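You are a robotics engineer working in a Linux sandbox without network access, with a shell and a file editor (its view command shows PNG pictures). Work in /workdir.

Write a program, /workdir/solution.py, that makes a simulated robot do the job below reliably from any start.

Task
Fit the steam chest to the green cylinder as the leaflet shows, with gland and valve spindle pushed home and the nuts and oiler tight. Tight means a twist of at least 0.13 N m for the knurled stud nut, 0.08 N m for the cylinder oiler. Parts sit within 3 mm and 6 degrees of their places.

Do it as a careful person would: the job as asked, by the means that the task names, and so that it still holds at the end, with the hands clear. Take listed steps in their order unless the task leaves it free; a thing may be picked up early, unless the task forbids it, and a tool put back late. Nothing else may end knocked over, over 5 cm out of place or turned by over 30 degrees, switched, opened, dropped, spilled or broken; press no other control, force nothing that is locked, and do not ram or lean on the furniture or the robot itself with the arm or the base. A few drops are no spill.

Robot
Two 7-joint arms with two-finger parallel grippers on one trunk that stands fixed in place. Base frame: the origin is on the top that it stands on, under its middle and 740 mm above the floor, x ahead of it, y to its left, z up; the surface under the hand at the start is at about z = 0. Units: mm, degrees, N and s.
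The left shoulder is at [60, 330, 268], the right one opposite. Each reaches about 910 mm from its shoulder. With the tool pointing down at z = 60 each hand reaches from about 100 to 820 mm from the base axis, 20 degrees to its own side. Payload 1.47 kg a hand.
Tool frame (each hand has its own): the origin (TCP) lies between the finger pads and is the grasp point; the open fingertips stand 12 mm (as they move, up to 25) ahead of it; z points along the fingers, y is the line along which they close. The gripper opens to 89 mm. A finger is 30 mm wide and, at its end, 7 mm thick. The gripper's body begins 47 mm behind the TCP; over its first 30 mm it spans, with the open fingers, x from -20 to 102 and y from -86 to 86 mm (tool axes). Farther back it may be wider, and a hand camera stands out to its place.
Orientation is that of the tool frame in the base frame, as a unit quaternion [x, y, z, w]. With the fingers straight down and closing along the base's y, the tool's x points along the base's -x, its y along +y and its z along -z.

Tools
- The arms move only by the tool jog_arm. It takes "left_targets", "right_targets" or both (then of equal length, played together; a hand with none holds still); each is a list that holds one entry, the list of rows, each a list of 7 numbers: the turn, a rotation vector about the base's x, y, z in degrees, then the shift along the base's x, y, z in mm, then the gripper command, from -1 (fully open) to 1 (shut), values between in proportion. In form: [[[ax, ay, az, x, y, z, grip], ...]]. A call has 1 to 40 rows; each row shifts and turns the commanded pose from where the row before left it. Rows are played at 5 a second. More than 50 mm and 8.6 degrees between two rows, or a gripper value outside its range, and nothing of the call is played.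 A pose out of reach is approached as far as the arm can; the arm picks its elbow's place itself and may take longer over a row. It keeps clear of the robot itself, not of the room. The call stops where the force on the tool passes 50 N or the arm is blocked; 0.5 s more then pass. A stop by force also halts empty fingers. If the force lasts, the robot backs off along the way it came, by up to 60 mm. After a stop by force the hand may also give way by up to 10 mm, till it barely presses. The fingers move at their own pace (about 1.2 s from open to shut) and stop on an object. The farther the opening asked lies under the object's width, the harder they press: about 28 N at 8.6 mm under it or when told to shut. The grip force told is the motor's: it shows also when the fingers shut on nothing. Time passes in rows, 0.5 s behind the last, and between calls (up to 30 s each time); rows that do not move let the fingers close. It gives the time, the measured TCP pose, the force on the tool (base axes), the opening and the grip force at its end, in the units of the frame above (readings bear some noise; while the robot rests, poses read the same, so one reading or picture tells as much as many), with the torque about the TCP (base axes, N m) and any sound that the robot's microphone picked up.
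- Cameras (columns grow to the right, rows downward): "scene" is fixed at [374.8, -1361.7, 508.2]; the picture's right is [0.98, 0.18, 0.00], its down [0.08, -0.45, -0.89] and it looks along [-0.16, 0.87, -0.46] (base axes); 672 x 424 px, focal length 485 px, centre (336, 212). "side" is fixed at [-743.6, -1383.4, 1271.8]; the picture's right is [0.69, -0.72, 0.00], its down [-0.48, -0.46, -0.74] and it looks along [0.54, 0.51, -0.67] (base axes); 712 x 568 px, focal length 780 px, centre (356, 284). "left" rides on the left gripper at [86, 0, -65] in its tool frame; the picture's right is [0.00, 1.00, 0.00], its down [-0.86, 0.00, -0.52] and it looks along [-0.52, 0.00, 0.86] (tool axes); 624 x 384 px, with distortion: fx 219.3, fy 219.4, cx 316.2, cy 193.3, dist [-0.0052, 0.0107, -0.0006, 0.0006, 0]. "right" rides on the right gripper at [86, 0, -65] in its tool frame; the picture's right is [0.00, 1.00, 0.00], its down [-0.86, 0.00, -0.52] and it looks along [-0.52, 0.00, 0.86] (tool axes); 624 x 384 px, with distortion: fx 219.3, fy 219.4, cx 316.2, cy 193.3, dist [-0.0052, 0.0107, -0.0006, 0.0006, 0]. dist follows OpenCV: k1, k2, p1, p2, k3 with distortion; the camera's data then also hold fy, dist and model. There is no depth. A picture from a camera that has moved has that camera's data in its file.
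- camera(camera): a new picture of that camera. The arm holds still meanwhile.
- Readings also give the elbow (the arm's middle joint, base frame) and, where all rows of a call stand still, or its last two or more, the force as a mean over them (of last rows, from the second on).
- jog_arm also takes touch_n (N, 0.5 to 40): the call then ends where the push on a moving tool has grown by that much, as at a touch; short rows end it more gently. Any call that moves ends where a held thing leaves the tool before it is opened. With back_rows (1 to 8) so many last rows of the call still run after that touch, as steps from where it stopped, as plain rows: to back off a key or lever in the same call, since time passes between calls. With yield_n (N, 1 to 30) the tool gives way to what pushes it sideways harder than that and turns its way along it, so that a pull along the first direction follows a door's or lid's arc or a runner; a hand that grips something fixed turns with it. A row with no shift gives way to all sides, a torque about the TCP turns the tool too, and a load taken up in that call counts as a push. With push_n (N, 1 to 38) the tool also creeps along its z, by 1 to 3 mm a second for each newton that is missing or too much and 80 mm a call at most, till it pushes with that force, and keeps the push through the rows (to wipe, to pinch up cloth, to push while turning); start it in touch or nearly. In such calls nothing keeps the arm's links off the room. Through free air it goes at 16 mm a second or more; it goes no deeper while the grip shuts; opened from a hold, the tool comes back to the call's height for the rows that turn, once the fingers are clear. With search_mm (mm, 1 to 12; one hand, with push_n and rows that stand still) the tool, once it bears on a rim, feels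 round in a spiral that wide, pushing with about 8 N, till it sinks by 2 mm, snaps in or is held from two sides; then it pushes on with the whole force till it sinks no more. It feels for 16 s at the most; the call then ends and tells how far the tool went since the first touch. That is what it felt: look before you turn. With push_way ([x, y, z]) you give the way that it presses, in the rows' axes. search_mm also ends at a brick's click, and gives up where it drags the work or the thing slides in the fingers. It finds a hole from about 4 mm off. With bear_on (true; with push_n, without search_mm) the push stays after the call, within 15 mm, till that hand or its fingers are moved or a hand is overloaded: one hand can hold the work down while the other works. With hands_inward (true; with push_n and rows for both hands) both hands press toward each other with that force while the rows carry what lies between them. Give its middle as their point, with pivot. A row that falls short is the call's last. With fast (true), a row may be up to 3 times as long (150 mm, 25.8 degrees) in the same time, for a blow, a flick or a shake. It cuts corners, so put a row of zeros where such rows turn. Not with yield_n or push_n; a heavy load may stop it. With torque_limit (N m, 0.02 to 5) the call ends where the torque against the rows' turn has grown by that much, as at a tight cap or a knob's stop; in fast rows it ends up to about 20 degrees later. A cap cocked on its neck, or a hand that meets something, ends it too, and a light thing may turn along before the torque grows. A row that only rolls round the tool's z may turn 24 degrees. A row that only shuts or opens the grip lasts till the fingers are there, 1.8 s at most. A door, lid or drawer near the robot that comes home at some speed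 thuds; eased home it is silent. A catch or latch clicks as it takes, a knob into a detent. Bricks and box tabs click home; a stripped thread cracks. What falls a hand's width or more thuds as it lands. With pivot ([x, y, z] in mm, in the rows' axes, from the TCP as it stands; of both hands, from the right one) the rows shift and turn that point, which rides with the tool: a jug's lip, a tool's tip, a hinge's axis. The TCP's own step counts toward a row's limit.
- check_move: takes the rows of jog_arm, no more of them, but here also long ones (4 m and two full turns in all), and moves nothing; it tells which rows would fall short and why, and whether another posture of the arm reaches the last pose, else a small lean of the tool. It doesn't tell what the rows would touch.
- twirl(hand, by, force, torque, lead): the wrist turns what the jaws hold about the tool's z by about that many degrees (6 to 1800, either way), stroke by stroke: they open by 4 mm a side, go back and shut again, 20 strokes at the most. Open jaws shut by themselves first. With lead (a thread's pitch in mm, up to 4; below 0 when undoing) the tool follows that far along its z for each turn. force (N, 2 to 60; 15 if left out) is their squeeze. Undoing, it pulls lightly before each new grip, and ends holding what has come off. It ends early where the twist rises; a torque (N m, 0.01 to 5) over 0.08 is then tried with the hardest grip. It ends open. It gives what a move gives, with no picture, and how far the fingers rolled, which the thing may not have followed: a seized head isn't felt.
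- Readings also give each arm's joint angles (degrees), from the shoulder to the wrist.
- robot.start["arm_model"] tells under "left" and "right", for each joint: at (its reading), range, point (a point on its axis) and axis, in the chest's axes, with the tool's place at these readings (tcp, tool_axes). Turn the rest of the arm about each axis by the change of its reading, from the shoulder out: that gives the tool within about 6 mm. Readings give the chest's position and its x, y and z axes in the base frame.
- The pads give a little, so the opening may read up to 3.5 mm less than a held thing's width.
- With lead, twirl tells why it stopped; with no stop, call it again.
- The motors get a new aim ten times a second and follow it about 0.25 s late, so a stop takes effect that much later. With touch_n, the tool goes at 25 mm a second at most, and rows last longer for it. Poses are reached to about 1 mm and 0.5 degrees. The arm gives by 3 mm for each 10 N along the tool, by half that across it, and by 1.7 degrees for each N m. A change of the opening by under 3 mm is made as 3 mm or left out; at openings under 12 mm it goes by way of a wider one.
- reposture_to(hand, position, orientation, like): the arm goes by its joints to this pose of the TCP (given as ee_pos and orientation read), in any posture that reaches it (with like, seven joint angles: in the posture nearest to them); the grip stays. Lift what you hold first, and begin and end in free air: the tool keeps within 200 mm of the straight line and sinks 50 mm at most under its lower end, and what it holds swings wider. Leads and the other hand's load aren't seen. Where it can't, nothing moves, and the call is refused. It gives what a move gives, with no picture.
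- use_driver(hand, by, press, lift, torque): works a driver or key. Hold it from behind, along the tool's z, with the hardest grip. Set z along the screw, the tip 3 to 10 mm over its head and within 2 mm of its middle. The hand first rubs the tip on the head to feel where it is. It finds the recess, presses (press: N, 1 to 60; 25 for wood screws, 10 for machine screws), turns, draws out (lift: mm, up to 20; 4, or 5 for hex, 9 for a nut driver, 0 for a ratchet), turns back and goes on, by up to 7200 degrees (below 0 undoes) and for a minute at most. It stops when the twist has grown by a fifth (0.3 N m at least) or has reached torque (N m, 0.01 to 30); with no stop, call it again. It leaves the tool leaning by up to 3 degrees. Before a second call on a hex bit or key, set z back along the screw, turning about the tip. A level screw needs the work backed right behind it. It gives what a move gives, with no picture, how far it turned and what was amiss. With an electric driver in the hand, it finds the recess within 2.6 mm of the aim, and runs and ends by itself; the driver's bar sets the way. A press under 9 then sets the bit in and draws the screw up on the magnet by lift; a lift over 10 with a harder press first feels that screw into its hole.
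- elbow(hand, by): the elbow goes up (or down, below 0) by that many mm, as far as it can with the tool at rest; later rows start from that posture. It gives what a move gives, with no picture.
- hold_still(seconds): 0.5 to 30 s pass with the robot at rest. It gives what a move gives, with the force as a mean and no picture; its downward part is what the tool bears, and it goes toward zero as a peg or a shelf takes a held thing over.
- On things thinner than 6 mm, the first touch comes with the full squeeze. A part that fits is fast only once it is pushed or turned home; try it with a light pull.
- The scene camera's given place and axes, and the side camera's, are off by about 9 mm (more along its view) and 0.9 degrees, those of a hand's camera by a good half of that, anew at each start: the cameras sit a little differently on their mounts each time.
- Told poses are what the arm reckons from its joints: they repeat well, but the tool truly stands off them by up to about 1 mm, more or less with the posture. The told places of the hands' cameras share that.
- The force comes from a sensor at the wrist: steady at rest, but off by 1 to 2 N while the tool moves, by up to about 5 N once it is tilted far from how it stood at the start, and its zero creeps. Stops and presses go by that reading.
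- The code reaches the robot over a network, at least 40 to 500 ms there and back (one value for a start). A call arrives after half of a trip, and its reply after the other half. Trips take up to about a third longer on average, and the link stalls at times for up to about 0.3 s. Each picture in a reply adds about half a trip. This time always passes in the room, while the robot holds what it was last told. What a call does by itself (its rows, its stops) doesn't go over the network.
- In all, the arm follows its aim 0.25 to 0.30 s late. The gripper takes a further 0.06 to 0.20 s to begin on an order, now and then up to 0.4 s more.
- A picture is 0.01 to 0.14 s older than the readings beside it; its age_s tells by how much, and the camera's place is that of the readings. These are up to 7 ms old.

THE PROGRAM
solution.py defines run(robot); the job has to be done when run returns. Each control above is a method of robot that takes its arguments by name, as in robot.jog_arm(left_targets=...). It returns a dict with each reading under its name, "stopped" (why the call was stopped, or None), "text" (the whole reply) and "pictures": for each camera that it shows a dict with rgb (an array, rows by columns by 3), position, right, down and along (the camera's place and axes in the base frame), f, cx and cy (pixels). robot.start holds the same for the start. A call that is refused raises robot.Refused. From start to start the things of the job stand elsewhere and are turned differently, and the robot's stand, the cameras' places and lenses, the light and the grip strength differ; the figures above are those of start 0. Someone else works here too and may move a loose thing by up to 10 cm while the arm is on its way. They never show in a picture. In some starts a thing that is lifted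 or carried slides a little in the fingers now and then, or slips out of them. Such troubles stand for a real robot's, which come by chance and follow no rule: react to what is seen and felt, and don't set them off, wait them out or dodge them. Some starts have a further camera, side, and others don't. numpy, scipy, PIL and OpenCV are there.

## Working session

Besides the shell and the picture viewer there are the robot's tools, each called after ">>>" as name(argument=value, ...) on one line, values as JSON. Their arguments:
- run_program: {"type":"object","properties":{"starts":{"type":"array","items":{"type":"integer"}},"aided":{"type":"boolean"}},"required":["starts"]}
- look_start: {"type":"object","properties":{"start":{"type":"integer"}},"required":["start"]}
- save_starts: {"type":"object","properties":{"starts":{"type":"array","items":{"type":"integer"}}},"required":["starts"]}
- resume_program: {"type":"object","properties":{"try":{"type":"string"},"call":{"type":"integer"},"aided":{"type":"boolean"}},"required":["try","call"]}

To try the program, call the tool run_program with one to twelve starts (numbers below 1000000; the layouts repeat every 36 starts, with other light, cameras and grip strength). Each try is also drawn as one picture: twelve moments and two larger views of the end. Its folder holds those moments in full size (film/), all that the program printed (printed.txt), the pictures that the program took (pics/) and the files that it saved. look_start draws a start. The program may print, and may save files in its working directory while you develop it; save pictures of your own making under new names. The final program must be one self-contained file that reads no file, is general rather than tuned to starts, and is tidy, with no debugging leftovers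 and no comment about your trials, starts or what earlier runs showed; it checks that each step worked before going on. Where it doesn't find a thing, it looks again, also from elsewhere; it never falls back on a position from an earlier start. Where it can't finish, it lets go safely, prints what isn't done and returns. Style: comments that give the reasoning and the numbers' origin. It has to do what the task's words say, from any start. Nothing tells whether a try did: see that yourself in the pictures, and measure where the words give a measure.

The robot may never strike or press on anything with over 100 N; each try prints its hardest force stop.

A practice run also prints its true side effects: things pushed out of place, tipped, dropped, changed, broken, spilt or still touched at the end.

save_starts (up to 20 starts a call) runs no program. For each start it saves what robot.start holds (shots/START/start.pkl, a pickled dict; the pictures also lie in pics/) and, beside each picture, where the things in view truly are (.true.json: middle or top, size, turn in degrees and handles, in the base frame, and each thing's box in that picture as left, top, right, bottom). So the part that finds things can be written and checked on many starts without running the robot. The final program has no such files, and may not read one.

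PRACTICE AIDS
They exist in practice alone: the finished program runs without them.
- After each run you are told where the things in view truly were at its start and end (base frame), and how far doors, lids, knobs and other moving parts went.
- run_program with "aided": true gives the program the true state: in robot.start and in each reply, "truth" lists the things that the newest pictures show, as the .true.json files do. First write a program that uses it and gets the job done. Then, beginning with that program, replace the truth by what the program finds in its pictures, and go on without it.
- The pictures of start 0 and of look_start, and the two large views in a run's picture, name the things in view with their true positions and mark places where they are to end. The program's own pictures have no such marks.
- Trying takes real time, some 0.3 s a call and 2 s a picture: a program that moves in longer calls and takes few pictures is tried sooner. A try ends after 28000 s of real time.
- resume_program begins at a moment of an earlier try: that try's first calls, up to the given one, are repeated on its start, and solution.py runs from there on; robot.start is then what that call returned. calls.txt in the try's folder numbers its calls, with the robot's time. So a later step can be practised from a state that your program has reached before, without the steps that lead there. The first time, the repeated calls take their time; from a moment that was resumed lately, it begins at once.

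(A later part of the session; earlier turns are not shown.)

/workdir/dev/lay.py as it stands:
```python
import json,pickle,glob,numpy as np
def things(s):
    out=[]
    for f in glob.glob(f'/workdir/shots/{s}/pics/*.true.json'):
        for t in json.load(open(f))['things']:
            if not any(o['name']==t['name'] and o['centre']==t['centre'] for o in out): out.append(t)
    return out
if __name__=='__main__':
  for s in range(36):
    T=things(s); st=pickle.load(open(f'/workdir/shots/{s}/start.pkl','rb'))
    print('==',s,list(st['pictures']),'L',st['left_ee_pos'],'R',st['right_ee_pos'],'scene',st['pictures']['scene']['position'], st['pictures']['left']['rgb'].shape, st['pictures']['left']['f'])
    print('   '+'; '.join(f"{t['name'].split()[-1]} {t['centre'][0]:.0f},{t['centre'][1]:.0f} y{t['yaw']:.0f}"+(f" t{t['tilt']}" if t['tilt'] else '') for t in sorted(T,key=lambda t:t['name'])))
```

```bash
cd /workdir; ls; ls dev runs; cat dev/base1.py; cat dev/t25.py
```

```text
dev
pics
runs
shots
solution.py
start0
dev:
base0.py
base1.py
lay.py
m.png
m1.py
m2.py
m3.py
m4.py
m5.py
m6.py
meas.py
mont.py
mp.py
pk2png.py
t10.py
t11.py
t12.py
t13.py
t14.py
t15.py
t16.py
t17.py
t18.py
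t19.py
t20.py
t21.py
t22.py
t24.py
t25.py
t9.py

runs:
002_start1
004_start5
005_start5
006_start5
007_start5
008_start5
009_start5
010_start5
011_start5
012_start5
013_start5
014_start5
015_start5
016_start5
017_start5
018_start5
019_start5
020_start5
021_start5
022_start5
023_start5
024_start5
025_start5
import numpy as np, cv2, pickle, time
from scipy.spatial.transform import Rotation as Rot
np.set_printoptions(precision=2,suppress=True,linewidth=160)
DOWN=Rot.from_quat([0,1,0,0])
SH={'left':np.array([60,330.]),'right':np.array([60,-330.])}
def ori(yaw=0,pitch=0,roll=0):
    return Rot.from_euler('ZYX',[yaw,-pitch,roll],degrees=True)*DOWN
def wrap(a): return (a+180)%360-180
def tip(w): return np.sqrt(55**2-(w/2-9)**2)-30.04
def gcmd(w): return float(np.clip(1-2*w/89,-1,1))
class R:
    def __init__(s,robot,h,g=-1):
        s.r=robot; s.h=h; s.st=robot.start; s.g=g; s.n=0; s.k=1
        if h+'_ee_pos' not in s.st: s.st=robot.hold_still(seconds=.5)
        s.p=s.pos(); s.q=s.rot()
    def pos(s): return np.array(s.st[s.h+'_ee_pos'],float)
    def rot(s): return Rot.from_quat(s.st[s.h+'_orientation'])
    def ypr(s,q=None):
        y,p,r=((s.q if q is None else q)*DOWN.inv()).as_euler('ZYX',degrees=True); return np.array([y,-p,r])
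    def rows(s,rows,**k):
        s.st=s.r.jog_arm(**{s.h+'_targets':[[list(map(float,r)) for r in rows]]},**k)
        d=0
        for r in rows: s.q=Rot.from_rotvec(r[:3],degrees=True)*s.q; s.p=s.p+r[3:6]; d+=np.linalg.norm(r[3:6])+np.linalg.norm(r[:3])
        s.err=s.pos()-s.p
        if d>120 or s.st['stopped'] or k.get('push_n') or np.abs(s.err).max()>1.5: s.k=0
        s.k+=1; s.p=s.p+s.err/s.k; s.q=Rot.from_rotvec((s.rot()*s.q.inv()).as_rotvec()/s.k)*s.q
        return s.st
    def sync(s,st): s.st=st; s.p=s.pos(); s.q=s.rot(); s.k=1; return st
    def az(s,p): d=p[:2]-SH[s.h]; return np.degrees(np.arctan2(d[1],d[0]))
    def move(s,p=None,ypr=None,g=None,step=40,astep=8,short=False,**k):
        if g is not None: s.g=g
        p0=s.p.copy(); a0=s.ypr()
        p=p0 if p is None else np.array(p,float)
        a=a0.copy() if ypr is None else np.array(list(ypr)+[0]*(3-len(ypr)),float)
        j7=s.st[s.h+'_joint angles'][6]*(1 if s.h=='right' else -1)
        if short or ypr is None or abs(wrap(a[0]-a0[0]))<10: a[0]=a0[0]+wrap(a[0]-a0[0])
        else:
            u0=a0[0]-s.az(p0); u0=180-j7+wrap(u0-(180-j7))
            u1=(a[0]-s.az(p))%360
            a[0]=a0[0]+u1-u0+s.az(p)-s.az(p0)
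        n=max(1,int(np.ceil(max(np.linalg.norm(p-p0)/step,np.abs(a-a0).sum()/astep))))
        rows=[]
        for i in range(n):
            w=(ori(*(a0+(a-a0)*(i+1)/n))*ori(*(a0+(a-a0)*i/n)).inv()).as_rotvec(degrees=True)
            rows.append([*w,*((p-p0)/n),s.g])
        for i in range(0,n,40): s.rows(rows[i:i+40],**k)
        return s.st
    def grip(s,w): s.g=gcmd(w); s.rows([[0,0,0,0,0,0,s.g]]); s.show('grip %.0f'%w)
    def show(s,tag,name=None):
        r=s.st; h=s.h
        extra=[l for l in r['text'].split('\n') if not l.startswith(('left','right','chest','clock'))]
        print(tag,s.pos(),s.ypr(s.rot()),'F',r[h+'_force'],'T',r[h+'_wrist_torque'],'w',r[h+'_width'],r[h+'_grasp_force'],'t',r['clock'],(r['stopped'] or '')[:110],[e for e in extra if not e.startswith('stopped')])
        if name: print('     ',[(t['centre'],t['yaw'],t['tilt']) for t in s.cam(tag.replace(' ','_')).get('truth',[]) if name in t['name']])
    def cam(s,name=None):
        r=s.r.camera(camera=s.h); s.n+=1; r['st']={k:v for k,v in s.st.items() if k!='pictures'}
        pickle.dump(r,open(f'{name or "c%03d"%s.n}.pkl','wb')); return r
    def over(s,p,ypr,z=200):
        s.move([*s.p[:2],max(z,s.p[2])]); s.move([*p[:2],z],ypr); s.move(p,ypr); s.move(np.array(p)+[0,0,3],ypr); s.move(p,ypr)
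C=np.array([296.6,15.0,78])
def run(robot):
    r=R(robot,'right',g=1); r.show('resume','valve spindle')
    def T(): print('       ',[(x['name'][-6:],x['centre'],x['tilt']) for x in robot.camera(camera='left')['truth'] if any(k in x['name'] for k in ('valve','gland','steam','green'))])
    r.rows([[0,0,0,0,-3,0,1]]*4); r.sync(r.st); r.grip(26); T()
    r.move([C[0],-92,112],(90,0,0),step=8); r.grip(2); T()
    r.move([C[0],-70,112],step=2,touch_n=4); r.show('touch'); T()
    for i in range(30):
        r.rows([[0,0,0,0,1.5,0,r.g]]); r.show('step %d'%i); print('    L',r.st['left_force'],r.st['left_ee_pos'])
        if r.st['right_force'][1]<-43: break
    r.st=robot.hold_still(seconds=3); r.show('wait'); T()
    r.rows([[0,0,0,0,-5,0,r.g]]*6); r.sync(r.st); r.grip(28); r.move([C[0],-63,112],(90,0,0),step=8); r.grip(0); T()
    for i in range(4):
        r.rows([[0,0,0,0,-2,0,1]]); r.show('pull %d'%i); T()
```

```bash
cd /workdir; ls runs/025_start5; tail -40 runs/025_start5/printed.txt; tail -30 runs/025_start5/calls.txt; cat dev/meas.py
```

```text
calls.txt
film
film.png
pics
printed.txt
resume.pkl
solution.py
    L [-0.1, 4.4, 0.7] [296.0, 86.3, 110.8]
step 5 [296.6 -81.4 112.1] [89.84 -0.16  0.16] F [0.8, -18.2, 4.2] T [-0.24, 0.0, 0.0] w 0.0 20.1 t 237.8  []
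    L [0.1, 4.5, 0.6] [296.0, 86.3, 110.8]
step 6 [296.6 -81.2 112.4] [89.84 -0.41  0.24] F [0.7, -20.0, 3.9] T [-0.3, 0.0, 0.0] w 0.0 20.4 t 239.0  []
    L [0.0, 4.6, 0.6] [296.0, 86.3, 110.8]
step 7 [297.1 -80.3 112.4] [89.68 -0.49  0.32] F [0.5, -23.0, 4.8] T [-0.34, 0.01, 0.01] w 0.0 19.5 t 240.1  []
    L [-0.3, 6.4, 0.9] [295.8, 86.9, 110.4]
step 8 [296.9 -80.1 112.4] [89.68 -0.49  0.32] F [1.9, -24.4, 5.1] T [-0.38, -0.01, -0.01] w 0.0 19.7 t 241.2  []
    L [-0.5, 6.8, 1.3] [295.8, 87.0, 110.4]
step 9 [296.8 -79.2 112.2] [89.6  -0.73  0.24] F [1.4, -27.1, 6.2] T [-0.35, -0.03, -0.01] w 0.0 20.0 t 242.3  []
    L [-0.5, 9.4, 2.1] [295.6, 88.1, 110.8]
step 10 [296.7 -79.  112.2] [89.6  -0.73  0.24] F [1.3, -28.7, 6.9] T [-0.4, -0.03, 0.0] w 0.0 19.9 t 243.3  []
    L [-0.7, 9.9, 2.3] [295.6, 88.2, 110.8]
step 11 [296.5 -78.3 112. ] [89.52 -0.89  0.4 ] F [0.8, -31.6, 8.1] T [-0.44, -0.02, 0.02] w 0.0 20.2 t 244.4  []
    L [-0.4, 12.0, 3.1] [295.8, 89.1, 110.7]
step 12 [296.9 -77.4 112.2] [89.52 -0.89  0.4 ] F [0.8, -32.0, 8.3] T [-0.41, -0.02, 0.02] w 0.0 19.8 t 245.6  []
    L [-0.5, 13.8, 3.9] [295.6, 89.7, 110.6]
step 13 [296.9 -76.9 112.1] [89.36 -0.98  0.48] F [0.7, -34.9, 9.8] T [-0.45, 0.02, 0.02] w 0.0 20.3 t 246.7  []
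    L [-0.6, 15.1, 4.5] [295.6, 90.0, 110.6]
step 14 [297.  -76.  111.8] [89.36 -0.98  0.64] F [0.4, -36.1, 10.3] T [-0.47, 0.02, 0.03] w 0.0 20.1 t 247.7  []
    L [-0.2, 17.6, 5.1] [295.6, 91.0, 110.7]
step 15 [297.2 -75.5 111.9] [89.36 -1.22  0.72] F [-0.3, -39.8, 12.3] T [-0.49, 0.01, 0.05] w 0.0 20.2 t 248.8  []
    L [-0.3, 19.3, 6.0] [295.7, 91.4, 110.7]
step 16 [297.1 -75.2 112.1] [89.36 -1.22  0.56] F [1.7, -40.8, 11.6] T [-0.55, -0.04, 0.02] w 0.0 19.9 t 249.9  []
    L [-0.6, 19.3, 5.8] [295.7, 91.5, 110.7]
step 17 [297.1 -74.3 112.4] [89.2  -1.3   0.64] F [1.2, -44.0, 12.5] T [-0.55, 0.0, 0.03] w 0.0 20.2 t 251.1  []
    L [-0.3, 21.5, 6.7] [295.7, 92.4, 110.7]
wait [297.1 -74.2 112.4] [89.2  -1.3   0.64] F [1.2, -43.7, 12.6] T [-0.54, 0.0, 0.03] w 0.0 20.3 t 255.0  []
        [(' chest', [295.0, 26.0, 93.0], 0), (' valve', [296.0, 24.0, 89.0], 0), (' gland', [295.0, -23.0, 92.0], 3), ('pindle', [295.0, 4.0, 92.0], 14), ('linder', [296.0, 6.0, 65.0], 0)]
grip 28 [296.8 -86.3 112.4] [90.32  0.4  -0.08] F [0.2, 0.2, -0.6] T [-0.05, 0.02, 0.02] w 28.1 0.0 t 259.6  []
grip 0 [296.1 -62.6 112.3] [89.84 -0.16 -0.  ] F [0.0, -0.2, -0.5] T [0.0, 0.0, 0.0] w 14.8 25.4 t 262.9  []
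        [(' chest', [295.0, 22.0, 93.0], 0), (' valve', [296.0, 21.0, 89.0], 0), (' gland', [296.0, -27.0, 93.0], 1), ('pindle', [296.0, 0.0, 93.0], 10), ('linder', [296.0, 4.0, 65.0], 0)]
pull 0 [296.5 -64.6 112.1] [89.84 -0.16 -0.  ] F [-1.0, 0.6, -0.2] T [-0.01, 0.04, 0.07] w 14.8 26.1 t 264.4  []
        [(' chest', [295.0, 22.0, 93.0], 0), (' valve', [296.0, 21.0, 89.0], 0), (' gland', [296.0, -27.0, 93.0], 1), ('pindle', [296.0, -2.0, 93.0], 10), ('linder', [296.0, 4.0, 65.0], 0)]
pull 1 [296.1 -66.7 112. ] [89.84 -0.16 -0.  ] F [0.0, 0.2, -0.5] T [-0.02, 0.03, 0.03] w 14.8 25.8 t 266.1  []
        [(' chest', [295.0, 22.0, 93.0], 0), (' valve', [296.0, 21.0, 89.0], 0), (' gland', [296.0, -27.0, 93.0], 1), ('pindle', [296.0, -4.0, 93.0], 10), ('linder', [296.0, 4.0, 65.0], 0)]
pull 2 [295.8 -68.9 112. ] [89.84 -0.16 -0.  ] F [0.0, 0.1, -0.6] T [-0.01, 0.01, 0.02] w 14.8 26.1 t 267.8  []
        [(' chest', [295.0, 22.0, 93.0], 0), (' valve', [296.0, 21.0, 89.0], 0), (' gland', [296.0, -27.0, 93.0], 2), ('pindle', [296.0, -6.0, 92.0], 10), ('linder', [296.0, 4.0, 65.0], 0)]
pull 3 [296.4 -70.8 112. ] [89.84 -0.16 -0.  ] F [0.0, 0.2, -0.5] T [-0.02, 0.01, 0.01] w 14.8 25.9 t 269.4  []
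        [(' chest', [295.0, 22.0, 93.0], 0), (' valve', [296.0, 21.0, 89.0], 0), (' gland', [296.0, -27.0, 93.0], 1), ('pindle', [296.0, -9.0, 92.0], 10), ('linder', [296.0, 4.0, 65.0], 0)]
158 235.6 s jog_arm
159 236.7 s jog_arm
160 237.8 s jog_arm
161 239.0 s jog_arm
162 240.1 s jog_arm
163 241.2 s jog_arm
164 242.3 s jog_arm
165 243.3 s jog_arm
166 244.4 s jog_arm
167 245.6 s jog_arm
168 246.7 s jog_arm
169 247.7 s jog_arm
170 248.8 s jog_arm
171 249.9 s jog_arm
172 251.1 s jog_arm
173 255.0 s hold_still
174 255.3 s camera
175 257.9 s jog_arm
176 259.6 s jog_arm
177 261.1 s jog_arm
178 262.9 s jog_arm
179 263.2 s camera
180 264.4 s jog_arm
181 264.8 s camera
182 266.1 s jog_arm
183 266.4 s camera
184 267.8 s jog_arm
185 268.1 s camera
186 269.4 s jog_arm
187 269.8 s camera
import pickle,glob,numpy as np,re,sys,cv2
sys.path.insert(0,'/workdir/dev')
from base0 import ori,Rot
from scipy.optimize import least_squares
from scipy.ndimage import map_coordinates
np.set_printoptions(precision=2,suppress=True,linewidth=150)
D='/workdir/runs/005_start5/'
TCP={}
for l in open(D+'printed.txt'):
    nm,h=l.split()[:2]; g=re.findall(r'\[([^\]]*)\]',l)
    TCP[nm]=(h,np.array(eval(g[1])),ori(*[float(x) for x in g[2].split()]))
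class V:
    def __init__(s,nm,src='cam'):
        h,t,R=TCP[nm]; s.h=h; s.nm=nm
        p=pickle.load(open(D+nm+'.pkl','rb'))['pictures'][h]; s.p=p
        s.R0=Rot.from_matrix(np.array([p['right'],p['down'],p['along']]).T).as_matrix()
        s.t0=p['position'] if src=='cam' else t+R.apply([86,0,-65])
        s.rgb=p['rgb']; s.f=cv2.GaussianBlur(p['rgb'].astype(np.float32),(0,0),.6); s.cal(np.zeros(6))
    def cal(s,c):
        s.R=s.R0@Rot.from_rotvec(c[3:],degrees=True).as_matrix(); s.t=s.t0+s.R0@c[:3]; return s
    def proj(s,P):
        Q=(np.asarray(P,float)-s.t)@s.R; x=Q[...,0]/Q[...,2]; y=Q[...,1]/Q[...,2]; k1,k2,p1,p2,k3=s.p['dist']; r=x*x+y*y
        d=1+r*(k1+r*k2)
        return np.stack([(x*d+2*p1*x*y+p2*(r+2*x*x))*s.p['f']+s.p['cx'],(y*d+p1*(r+2*y*y)+2*p2*x*y)*s.p['fy']+s.p['cy']],-1)
    def rect(s,o,ex,ey,w,h,k=6):
        a,b=np.meshgrid((np.arange(w*k)+.5)/k-w/2,-((np.arange(h*k)+.5)/k-h/2))
        uv=s.proj(np.array(o)+a[...,None]*np.array(ex)+b[...,None]*np.array(ey)).astype(np.float32)
        im=cv2.remap(s.rgb[:,:,::-1],uv[...,0],uv[...,1],cv2.INTER_CUBIC)
        ov=im.copy()
        for x in range(-w//20*10,w//2,10): cv2.line(ov,(int((x+w/2)*k),0),(int((x+w/2)*k),h*k),(0,0,255) if x==0 else (0,255,255),1)
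        for y in range(-h//20*10,h//2,10): cv2.line(ov,(0,int((h/2-y)*k)),(w*k,int((h/2-y)*k)),(0,0,255) if y==0 else (0,255,255),1)
        return cv2.addWeighted(im,.65,ov,.35,0)
    def search(s,P,T,r):
        u=s.proj(P); d=s.proj(P+T*.1)-u; d/=np.linalg.norm(d,axis=1)[:,None]; n=np.c_[d[:,1],-d[:,0]]
        o=np.arange(-r-.5,r+.6,.25); q=u[:,None]+o[None,:,None]*n[:,None]
        I=np.stack([map_coordinates(s.f[...,c],[q[...,1],q[...,0]],order=3,mode='nearest',prefilter=False) for c in range(3)],-1)
        g=np.linalg.norm(I[:,4:]-I[:,:-4],axis=2); k=g.argmax(1); ok=(k>0)&(k<g.shape[1]-1); k=np.clip(k,1,g.shape[1]-2); i=np.arange(len(P))
        a,b,c=g[i,k-1],g[i,k],g[i,k+1]; off=o[k+2]+.25*.5*(a-c)/(a-2*b+c-1e-9)
        return u+off[:,None]*n,n,ok&(b>6)
def poly(pts,z,n=10,m=.12):
    pts=np.array(pts,float); P=[];T=[]
    for a,b in zip(pts,np.roll(pts,-1,0)):
        for t in np.linspace(m,1-m,n): P.append([*(a+(b-a)*t),z]); T.append([*((b-a)/np.linalg.norm(b-a)),0])
    return np.array(P),np.array(T)
def rect(cx,cy,a,b,z,n=10,m=.12): return poly([(cx-a,cy-b),(cx+a,cy-b),(cx+a,cy+b),(cx-a,cy+b)],z,n,m)
def circ(cx,cy,r,z,n=16):
    a=np.arange(n)*2*np.pi/n; return np.c_[cx+r*np.cos(a),cy+r*np.sin(a),np.full(n,z)],np.c_[-np.sin(a),np.cos(a),0*a]
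def cat(L): return np.vstack([l[0] for l in L]),np.vstack([l[1] for l in L])
def place(E,x,y,yaw,z=0):
    R=Rot.from_euler('z',yaw,degrees=True).as_matrix(); return E[0]@R.T+[x,y,z],E[1]@R.T
def fit(fun,x,radii=(4,3,2,1.5,1.5),prior=None):
    # fun(x) -> list of (view,P,T), views calibrated as a side effect
    x=np.array(x,float); x0=x.copy()
    for r in radii:
        obs=[v.search(P,T,r) for v,P,T in fun(x)]
        def res(x):
            o=np.concatenate([((v.proj(P)-u)*n).sum(1)[ok] for (v,P,T),(u,n,ok) in zip(fun(x),obs)])
            return o if prior is None else np.r_[o,(x-x0)*prior]
        s=least_squares(res,x,loss='cauchy',f_scale=r/5); x=s.x
    print('med',np.median(np.abs(s.fun)).round(3),len(s.fun)); return x
def grid(ims,nc,fn='/workdir/dev/m.png'):
    h=max(i.shape[0] for i in ims); w=max(i.shape[1] for i in ims)
    nr=-(-len(ims)//nc); M=np.zeros((nr*h,nc*w,3),np.uint8)
    for k,i in enumerate(ims): M[k//nc*h:k//nc*h+i.shape[0],k%nc*w:k%nc*w+i.shape[1]]=i
    cv2.imwrite(fn,M)
def sil(v,A,B,r1,r2=None,n=6,m=.1):
    r2=r1 if r2 is None else r2
    A=np.array(A,float);B=np.array(B,float); ax=(B-A)/np.linalg.norm(B-A); P=[];T=[]
    for t in np.linspace(m,1-m,n):
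        c=A+(B-A)*t; r=r1+(r2-r1)*t; w=v.t-c; w=w-ax*(w@ax); d=np.linalg.norm(w); w/=d; s=np.cross(ax,w); k=r/d
        for sg in (1,-1): P.append(c+r*(k*w+sg*np.sqrt(1-k*k)*s)); T.append(ax)
    return np.array(P),np.array(T)
def overlay(v,P,k=5,pad=12):
    u=v.proj(P); a=np.maximum(u.min(0).astype(int)-pad,0); b=u.max(0).astype(int)+pad
    im=cv2.resize(v.rgb[a[1]:b[1],a[0]:b[0],::-1],None,fx=k,fy=k,interpolation=cv2.INTER_CUBIC)
    for p in (u-a+.5)*k-.5: cv2.circle(im,(int(p[0]*16),int(p[1]*16)),20,(0,0,255),-1,16,4)
    return im
```

```bash
cd /workdir; ls start0/pics pics; cat start0/pics/000_left.json; python dev/lay.py | head -60; ls runs/002_start1 runs/002_start1/pics runs/004_start5/pics
```

```text
pics:

start0/pics:
000_left.json
000_left.png
000_right.json
000_right.png
000_scene.json
000_scene.png
000_side.json
000_side.png
{"position": [438.2, -19.5, 350.3], "right": [0.0012, 1.0, -0.0008], "down": [0.8561, -0.0006, 0.5168], "along": [0.5168, -0.0013, -0.8561], "f": 219.3, "cx": 316.2, "cy": 193.3, "fy": 219.4, "dist": [-0.0052, 0.0107, -0.0006, 0.0006, 0], "model": "radial", "age_s": 0.019}== 0 ['scene', 'right', 'left', 'side'] L [523.8, -20.5, 285.8] R [68.4, -730.4, 298.8] scene [  374.8 -1361.7   508.2] (384, 624, 3) 219.3
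   gland 203,-331 y115; cover 373,-343 y100; gasket 180,-193 y-80; gasket 274,-177 y-80; oiler 68,-787 y15 t86; cap 381,5 y-90; bush 356,80 y-90; nut 441,65 y-90; nut 373,-879 y-91; nut 186,-572 y-175; nut 353,-837 y57; nut 269,-718 y-98; valve 175,-475 y32; rest 115,-688 y-117; chest 90,-546 y-114; spindle 117,-686 y-117 t15
== 1 ['scene', 'right', 'left', 'side'] L [359.4, 291.4, 316.1] R [389.9, -34.5, 335.0] scene [278.5 978.3 422. ] (384, 624, 3) 219.3
   gland 458,-149 y120; cover 367,289 y-88; gasket 338,426 y-89; gasket 434,427 y-89; oiler 342,-30 y-76 t86; cap 381,605 y-90; rack 386,427 y-89; cylinder 296,96 y-90; nut 398,-52 y-10; nut 168,-207 y66; nut 186,-156 y-127; nut 184,-17 y116; leaflet 596,157 y-91; valve 220,320 y-33; chest 162,66 y41; spindle 98,-102 y-102 t15
== 2 ['scene', 'right', 'left', 'side'] L [390.7, -18.8, 366.6] R [372.4, -488.2, 314.5] scene [546.  598.1 398.6] (384, 624, 3) 219.3
   gland 323,-354 y119; cover 429,-310 y-108; gasket 154,67 y-100; gasket 249,50 y-100; oiler 382,-403 y152 t86; rack 202,58 y-100; cylinder 296,-204 y-90; nut 109,-398 y63; nut 387,-48 y86; nut 463,-526 y104; nut 71,-519 y10; leaflet 600,-211 y-88; valve 453,2 y-2; rest 204,-477 y-109; chest 117,-194 y-13; spindle 205,-475 y-109 t15
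== 3 ['scene', 'right', 'left', 'side'] L [318.9, -31.8, 365.3] R [68.4, -730.3, 378.8] scene [ -140.7 -1211.7   417.1] (384, 624, 3) 219.3
   gland 106,-561 y-25; cover 417,-287 y-43; gasket 296,-99 y-117; gasket 382,-143 y-117; oiler 91,-673 y87 t86; cap 381,105 y-90; bush 356,180 y-90; rack 339,-121 y-117; nut 218,-610 y-157; nut 154,-501 y-131; nut 397,-439 y-45; nut 380,-642 y-67; valve 474,-52 y33; chest 113,-168 y112; spoke 256,125 y1; spindle 272,-578 y-92 t15
== 4 ['scene', 'right', 'left', 'side'] L [462.7, -12.1, 349.7] R [413.2, -489.6, 273.8] scene [ 242.2  -67.7 1053.1] (384, 624, 3) 219.3
   gland 294,-80 y159; cover 418,-303 y-67; gasket 151,141 y-111; gasket 240,108 y-111; oiler 189,-238 y45 t86; cylinder 296,-204 y-90; nut 207,-118 y31; nut 324,-470 y-73; nut 289,-425 y-33; nut 394,-419 y-115; leaflet 601,-168 y-91; valve 119,-235 y-7; rest 178,-356 y-70; chest 438,-135 y103; spindle 178,-352 y-70 t15
== 5 ['scene', 'right', 'left', 'side'] L [420.1, 193.6, 289.8] R [409.9, -215.2, 304.8] scene [ 184.6 -839.9  420.7] (384, 624, 3) 219.3
   gland 337,-248 y81; cover 332,-135 y-175; gasket 208,308 y-84; gasket 303,318 y-84; oiler 440,-246 y30 t86; rack 255,313 y-84; cylinder 296,-4 y-90; nut 471,-3 y140; nut 140,20 y61; nut 409,60 y-169; nut 244,-230 y-122; leaflet 610,1 y-90; valve 186,191 y128; rest 280,-327 y-91; chest 375,160 y-134; spindle 280,-324 y-91 t15
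== 6 ['scene', 'right', 'left', 'side'] L [400.3, 231.8, 332.9] R [364.1, -144.4, 353.8] scene [ 432.7 -813.7  532.6] (384, 624, 3) 219.3
   gland 295,-309 y-133; cover 415,61 y86; gasket 260,311 y-66; gasket 347,350 y-66; oiler 184,-403 y-109 t86; rack 304,330 y-66; cylinder 296,-4 y-90; nut 367,-121 y-16; nut 197,-22 y7; nut 156,-119 y-116; nut 203,-189 y21; leaflet 601,-12 y-90; valve 350,158 y67; rest 283,-166 y-113; chest 131,162 y-1; spindle 285,-164 y-113 t15
== 7 ['scene', 'right', 'left', 'side'] L [439.1, 147.0, 297.2] R [359.2, -156.9, 346.5] scene [ 430.  -850.   509.1] (384, 624, 3) 219.3
   gland 231,-424 y96; cover 426,21 y-20; gasket 211,353 y-96; gasket 306,343 y-96; oiler 313,-317 y44 t86; rack 259,348 y-96; cylinder 296,-4 y-90; nut 362,-239 y-150; nut 378,-128 y-49; nut 386,148 y-72; nut 209,-3 y-26; leaflet 601,25 y-92; valve 108,22 y-36; rest 208,-296 y-83; chest 153,117 y-48; spindle 209,-293 y-83 t15
== 8 ['scene', 'right', 'left', 'side'] L [428.7, 174.1, 304.3] R [425.7, -181.3, 285.5] scene [ 237.6 -812.   457.2] (384, 624, 3) 219.3
   gland 111,-86 y-71; cover 91,99 y-53; gasket 275,239 y-79; gasket 369,256 y-79; oiler 300,-160 y133 t86; rack 322,247 y-79; cylinder 296,-4 y-90; nut 376,-71 y-110; nut 266,-304 y134; nut 201,-66 y-150; nut 410,145 y152; leaflet 575,84 y-88; valve 198,48 y-130; rest 230,-214 y-79; chest 409,7 y92; spindle 230,-211 y-79 t15
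== 9 ['scene', 'right', 'left', 'side'] L [395.6, 239.9, 284.6] R [448.6, -111.9, 269.3] scene [-91.1  14.4 778. ] (384, 624, 3) 219.3
   gland 392,-4 y155; cover 408,163 y-177; gasket 302,287 y-63; gasket 387,331 y-63; oiler 294,-158 y-13 t86; cap 381,505 y-90; rack 344,309 y-63; cylinder 296,-4 y-90; nut 83,80 y-102; nut 312,-280 y147; nut 261,162 y160; nut 262,-207 y-48; leaflet 596,-4 y-92; valve 171,-6 y-137; chest 155,185 y145; spindle 117,-203 y-67 t15
== 10 ['scene', 'right', 'left', 'side'] L [386.7, 60.4, 302.8] R [413.0, -363.4, 291.8] scene [599.5 619.4 378.2] (384, 624, 3) 219.3
   gland 459,-164 y163; cover 266,-42 y79; gasket 246,115 y-103; gasket 340,93 y-103; oiler 87,-498 y95 t86; rack 293,104 y-103; cylinder 296,-204 y-90; nut 355,-351 y-154; nut 383,-281 y103; nut 308,-351 y85; nut 274,-412 y-4; leaflet 604,-152 y-92; valve 335,192 y86; rest 197,-423 y-81; chest 94,-129 y149; spindle 197,-420 y-81 t15
== 11 ['scene', 'right', 'left', 'side'] L [433.7, 160.2, 278.9] R [354.5, -166.3, 346.2] scene [  38.5 -972.   397.9] (384, 624, 3) 219.3
   gland 422,-236 y12; cover 342,85 y-87; gasket 186,223 y-91; gasket 282,222 y-91; oiler 344,-462 y60 t86; cap 381,405 y-90; rack 234,223 y-91; cylinder 296,-104 y-90; nut 494,-282 y104; nut 211,-35 y-91; nut 148,-364 y146; nut 201,-145 y123; leaflet 598,-18 y-90; valve 468,246 y174; chest 420,-87 y-125; spindle 214,-368 y-69 t15
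== 12 ['scene', 'right', 'left', 'side'] L [319.5, -24.8, 378.7] R [68.2, -730.3, 300.9] scene [   75.1 -1185.2   348.4] (384, 624, 3) 219.3
   gland 364,-385 y177; cover 357,-164 y-156; gasket 167,-13 y-73; gasket 259,15 y-73; oiler 84,-550 y3 t86; gear -44,-985 y-56; rack 213,1 y-73; gear 81,-990 y-73; nut 265,-585 y106; nut 264,-675 y-173; nut 407,-489 y-71; nut 344,-497 y165; valve 272,-472 y48; rest 175,-593 y-85; chest 159,-191 y46; spindle 175,-590 y-85 t15
== 13 ['scene', 'right', 'left', 'side'] L [379.2, 98.1, 313.9] R [411.7, -278.0, 329.5] scene [113.7 793.5 437.3] (384, 624, 3) 219.3
   gland 197,-180 y177; cover 386,75 y97; gasket 328,263 y-119; gasket 411,215 y-119; oiler 353,-352 y4 t86; rack 370,239 y-119; cylinder 296,-104 y-90; nut 404,-109 y-80; nut 520,-329 y49; nut 194,-81 y43; nut 180,-277 y-164; leaflet 597,-5 y-92; valve 146,-32 y61; rest 199,-367 y-118; chest 236,51 y16; spindle 201,-365 y-118 t15
== 14 ['scene', 'right', 'left', 'side'] L [462.3, 26.6, 359.7] R [374.1, -272.5, 353.7] scene [384.2 656.  475.1] (384, 624, 3) 219.3
   gland 428,-311 y-97; cover 413,63 y-161; gasket 119,131 y-121; gasket 201,82 y-121; oiler 308,-407 y-77 t86; cylinder 296,-104 y-90; nut 364,-220 y-8; nut 208,-175 y-1; nut 185,-112 y94; nut 242,-251 y140; leaflet 608,-176 y-90; valve 318,87 y137; rest 215,-362 y-101; chest 168,-39 y-175; spindle 216,-359 y-101 t15
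== 15 ['scene', 'right', 'left', 'side'] L [462.8, -3.6, 350.8] R [68.7, -730.4, 299.6] scene [ 435.6 -299.8 1066.1] (384, 624, 3) 219.3
   gland 331,-453 y-71; cover 390,-130 y102; gasket 171,-20 y-91; gasket 267,-21 y-91; oiler 331,-400 y-82 t86; cap 331,155 y-90; gear -44,-985 y-56; gear 81,-990 y-73; nut 336,-353 y-2; nut 215,-547 y21; nut 212,-613 y-62; nut 163,-456 y139; valve 205,-179 y-144; rest 62,-513 y-120; chest 77,-161 y-129; spindle 64,-511 y-120 t15
== 16 ['scene', 'right', 'left', 'side'] L [362.3, 287.9, 334.1] R [381.1, -89.1, 337.3] scene [ 310.3 -789.9  537.8] (384, 624, 3) 219.3
   gland 535,-208 y-34; cover 445,251 y-98; gasket 205,318 y-67; gasket 293,356 y-67; oiler 384,-307 y101 t86; cap 381,505 y-90; rack 249,337 y-67; cylinder 296,-4 y-90; nut 174,-2 y-77; nut 125,-60 y105; nut 278,-248 y-59; nut 426,-90 y-21; leaflet 594,61 y-90; valve 277,189 y123; chest 423,96 y-175; spindle 108,-178 y-89 t15
== 17 ['scene', 'right', 'left', 'side'] L [319.4, -26.9, 379.0] R [375.2, -425.2, 351.7] scene [ 402.3 -993.2  488.2] (384, 624, 3) 219.3
   gland 438,-398 y36; cover 443,36 y-80; gasket 116,66 y-96; gasket 211,56 y-96; oiler 376,-276 y99 t86; rack 163,61 y-96; cylinder 296,-204 y-90; nut 449,-84 y-21; nut 150,-197 y145; nut 385,-114 y-34; nut 271,-498 y-87; leaflet 595,-255 y-92; valve 178,-263 y-55; rest 169,-473 y-70; chest 175,-114 y-29; spindle 169,-470 y-70 t15
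== 18 ['scene', 'right', 'left', 'side'] L [383.2, 259.5, 375.4] R [385.9, -69.0, 359.6] scene [ 402.  -827.7  434. ] (384, 624, 3) 219.3
   gland 358,-73 y-32; cover 353,128 y-89; gasket 230,350 y-95; gasket 326,342 y-95; oiler 141,-3 y43 t86; rack 278,346 y-95; cylinder 246,46 y-90; nut 347,-363 y-41; nut 323,-173 y-74; nut 361,37 y-148; nut 418,23 y14; leaflet 541,91 y-90; valve 401,211 y-78; rest 221,-153 y-79; chest 22,127 y59; spindle 221,-150 y-79 t15
== 19 ['scene', 'right', 'left', 'side'] L [342.4, 189.9, 361.4] R [444.0, -128.5, 281.8] scene [  61.8 -955.9  361.6] (384, 624, 3) 219.3
   gland 379,-221 y-126; cover 452,172 y-3; gasket 225,229 y-84; gasket 320,239 y-84; oiler 390,-94 y-78 t86; cap 381,405 y-90; rack 273,234 y-84; cylinder 296,-104 y-90; nut 209,-462 y-120; nut 446,-58 y150; nut 471,-382 y-56; nut 186,-132 y64; leaflet 602,-102 y-90; valve 528,238 y-78; chest 288,81 y141; spindle 191,-351 y-106 t15
== 20 ['scene', 'right', 'left', 'side'] L [342.4, 190.7, 366.8] R [373.4, -120.4, 338.6] scene [-92.7   1.8 775.4] (384, 624, 3) 219.3
   gland 333,-365 y-154; cover 404,176 y-51; gasket 363,335 y-99; gasket 458,320 y-99; oiler 384,-57 y120 t86; rack 410,328 y-99; cylinder 296,-4 y-90; nut 364,-142 y172; nut 184,-27 y40; nut 438,-174 y119; nut 119,-108 y49; leaflet 598,20 y-88; valve 98,30 y-113; rest 288,-264 y-123; chest 155,133 y-66; spindle 290,-261 y-123 t15
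== 21 ['scene', 'right', 'left', 'side'] L [376.4, 107.8, 298.9] R [445.6, -321.1, 286.9] scene [ 535.7 -848.7  405.9] (384, 624, 3) 219.3
   gland 113,-96 y82; cover 380,-47 y-37; gasket 293,180 y-107; gasket 385,151 y-107; oiler 38,-144 y-153 t86; rack 339,166 y-107; cylinder 246,-154 y-90; nut 237,-282 y132; nut 384,-145 y-138; nut 160,-65 y166; nut 104,-189 y-105; leaflet 554,-208 y-89; valve 429,45 y97; rest 214,-402 y-65; chest 117,49 y-7; spindle 214,-399 y-65 t15
== 22 ['scene', 'right', 'left', 'side'] L [389.2, -43.0, 294.8] R [394.3, -452.3, 291.4] scene [  337.2 -1185.8   327.8] (384, 624, 3) 219.3
   gland 410,-177 y-24; cover 160,-196 y-175; gasket 139,15 y-89; gasket 235,17 y-89; oiler 56,-438 y77 t86; rack 187,16 y-89; cylinder 296,-304 y-90; nut 201,-298 y108; nut 450,-126 y-115; nut 392,-126 y178; nut 307,-421 y-29; leaflet 600,-396 y-93; valve 339,14 y72; rest 248,-621 y-106; chest 468,26 y-38; spindle 250,-619 y-106 t15
== 23 ['scene', 'right', 'left', 'side'] L [402.3, 229.0, 286.3] R [385.7, -68.3, 343.2] scene [487.2 908.1 494.9] (384, 624, 3) 219.3
   gland 198,61 y-43; cover 361,143 y97; gasket 306,271 y-94; gasket 402,264 y-94; oiler 385,18 y-107 t86; rack 354,267 y-94; cylinder 296,-4 y-90; nut 100,-105 y-109; nut 299,-274 y83; nut 505,-263 y26; nut 107,-252 y48; leaflet 559,117 y-91; valve 137,410 y36; rest 355,-169 y-98; chest 194,149 y-157; spindle 356,-166 y-98 t15
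== 24 ['scene', 'right', 'left', 'side'] L [517.1, -26.7, 280.7] R [68.6, -730.5, 309.4] scene [ -243.1 -1697.3   438.4] (384, 624, 3) 219.3
   gland 211,-604 y-92; cover 419,-337 y-54; gasket 257,-138 y-88; gasket 353,-134 y-88; oiler 362,-890 y141 t86; cap 381,55 y-90; bush 356,130 y-90; nut 441,115 y-90; nut 437,-422 y50; nut 157,-677 y-35; nut 138,-610 y162; nut 164,-430 y129; board 356,130 y-90; valve 333,-44 y90; chest 277,-263 y-46; spindle 302,-621 y-53 t15
== 25 ['scene', 'right', 'left', 'side'] L [318.4, -31.1, 364.8] R [69.0, -730.3, 301.0] scene [ -125.  -1124.8   403.2] (384, 624, 3) 219.3
   gland 142,-582 y18; cover 329,-158 y-5; gasket 245,53 y-93; gasket 341,49 y-93; oiler 196,-447 y145 t86; gear 6,-935 y-56; rack 293,51 y-93; gear 131,-940 y-73; nut 189,-301 y62; nut 341,-528 y120; nut 440,-398 y-100; nut 382,-667 y164; valve 199,-222 y-55; rest 287,-570 y-87; chest 130,-97 y154; spindle 287,-567 y-87 t15
== 26 ['scene', 'right', 'left', 'side'] L [383.1, 259.9, 335.2] R [318.7, -27.4, 373.6] scene [ 448.3 1007.   414.6] (384, 624, 3) 219.3
   gland 491,-192 y92; cover 426,99 y-126; gasket 251,312 y-125; gasket 329,257 y-125; oiler 334,-179 y-169 t86; rack 290,285 y-125; cylinder 296,96 y-90; nut 454,-1 y-26; nut 216,119 y28; nut 204,-150 y-136; nut 215,43 y-15; leaflet 607,79 y-89; valve 361,-93 y133; rest 270,-159 y-83; chest 132,464 y-93; spindle 271,-156 y-83 t15
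== 27 ['scene', 'right', 'left', 'side'] L [544.6, 24.5, 278.1] R [345.6, -307.7, 346.7] scene [  283.4 -1053.5   427.2] (384, 624, 3) 219.3
   gland 116,-210 y21; cover 486,143 y22; gasket 216,122 y-85; gasket 312,130 y-85; oiler 300,-376 y85 t86; cap 381,305 y-90; rack 264,126 y-85; cylinder 296,-204 y-90; nut 231,-335 y-53; nut 205,-237 y-129; nut 167,-161 y10; nut 488,-491 y-56; leaflet 608,-175 y-89; valve 373,-61 y21; chest 176,-27 y44; spindle 148,-447 y-101 t15
== 28 ['scene', 'right', 'left', 'side'] L [381.7, 88.2, 378.9] R [419.1, -272.5, 331.0] scene [ 585.  -840.3  539.8] (384, 624, 3) 219.3
   gland 68,-146 y98; cover 520,177 y-10; gasket 111,190 y-82; gasket 206,203 y-82; oiler 281,-387 y178 t86; rack 158,197 y-82; cylinder 296,-104 y-90; nut 286,-233 y113; nut 229,-246 y66; nut 152,-218 y158; nut 172,-151 y130; leaflet 567,-129 y-87; valve 411,-39 y122; rest 226,-375 y-90; chest 140,15 y132; spindle 227,-372 y-90 t15
== 29 ['scene', 'right', 'left', 'side'] L [512.3, 395.2, 274.5] R [379.8, -94.2, 368.7] scene [ 528.6 -754.5  523.7] (384, 624, 3) 219.3
   gland 145,48 y-127; cover 311,133 y-177; gasket 207,301 y-64; gasket 293,343 y-64; oiler 236,-139 y-62 t86; cap 381,505 y-90; bush 356,580 y-90; cylinder 296,-4 y-90; nut 441,565 y-90; nut 517,-256 y-98; nut 422,-164 y32; nut 329,-311 y-62; nut 37,-190 y-147; valve 415,-86 y-3; chest 157,161 y134; spindle 310,-196 y-109 t15
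runs/002_start1:
pics

runs/002_start1/pics:
000_left.json
000_left.png
000_right.json
000_right.png
000_scene.json
000_scene.png
000_side.json
000_side.png

runs/004_start5/pics:
000_left.json
000_left.png
000_right.json
000_right.png
000_scene.json
000_scene.png
000_side.json
000_side.png
005_right.json
005_right.png
007_right.json
007_right.png
009_right.json
009_right.png
012_right.json
012_right.png
014_right.json
014_right.png
017_right.json
017_right.png
019_right.json
019_right.png
021_right.json
021_right.png
024_right.json
024_right.png
026_right.json
026_right.png
028_right.json
028_right.png
031_right.json
031_right.png
```

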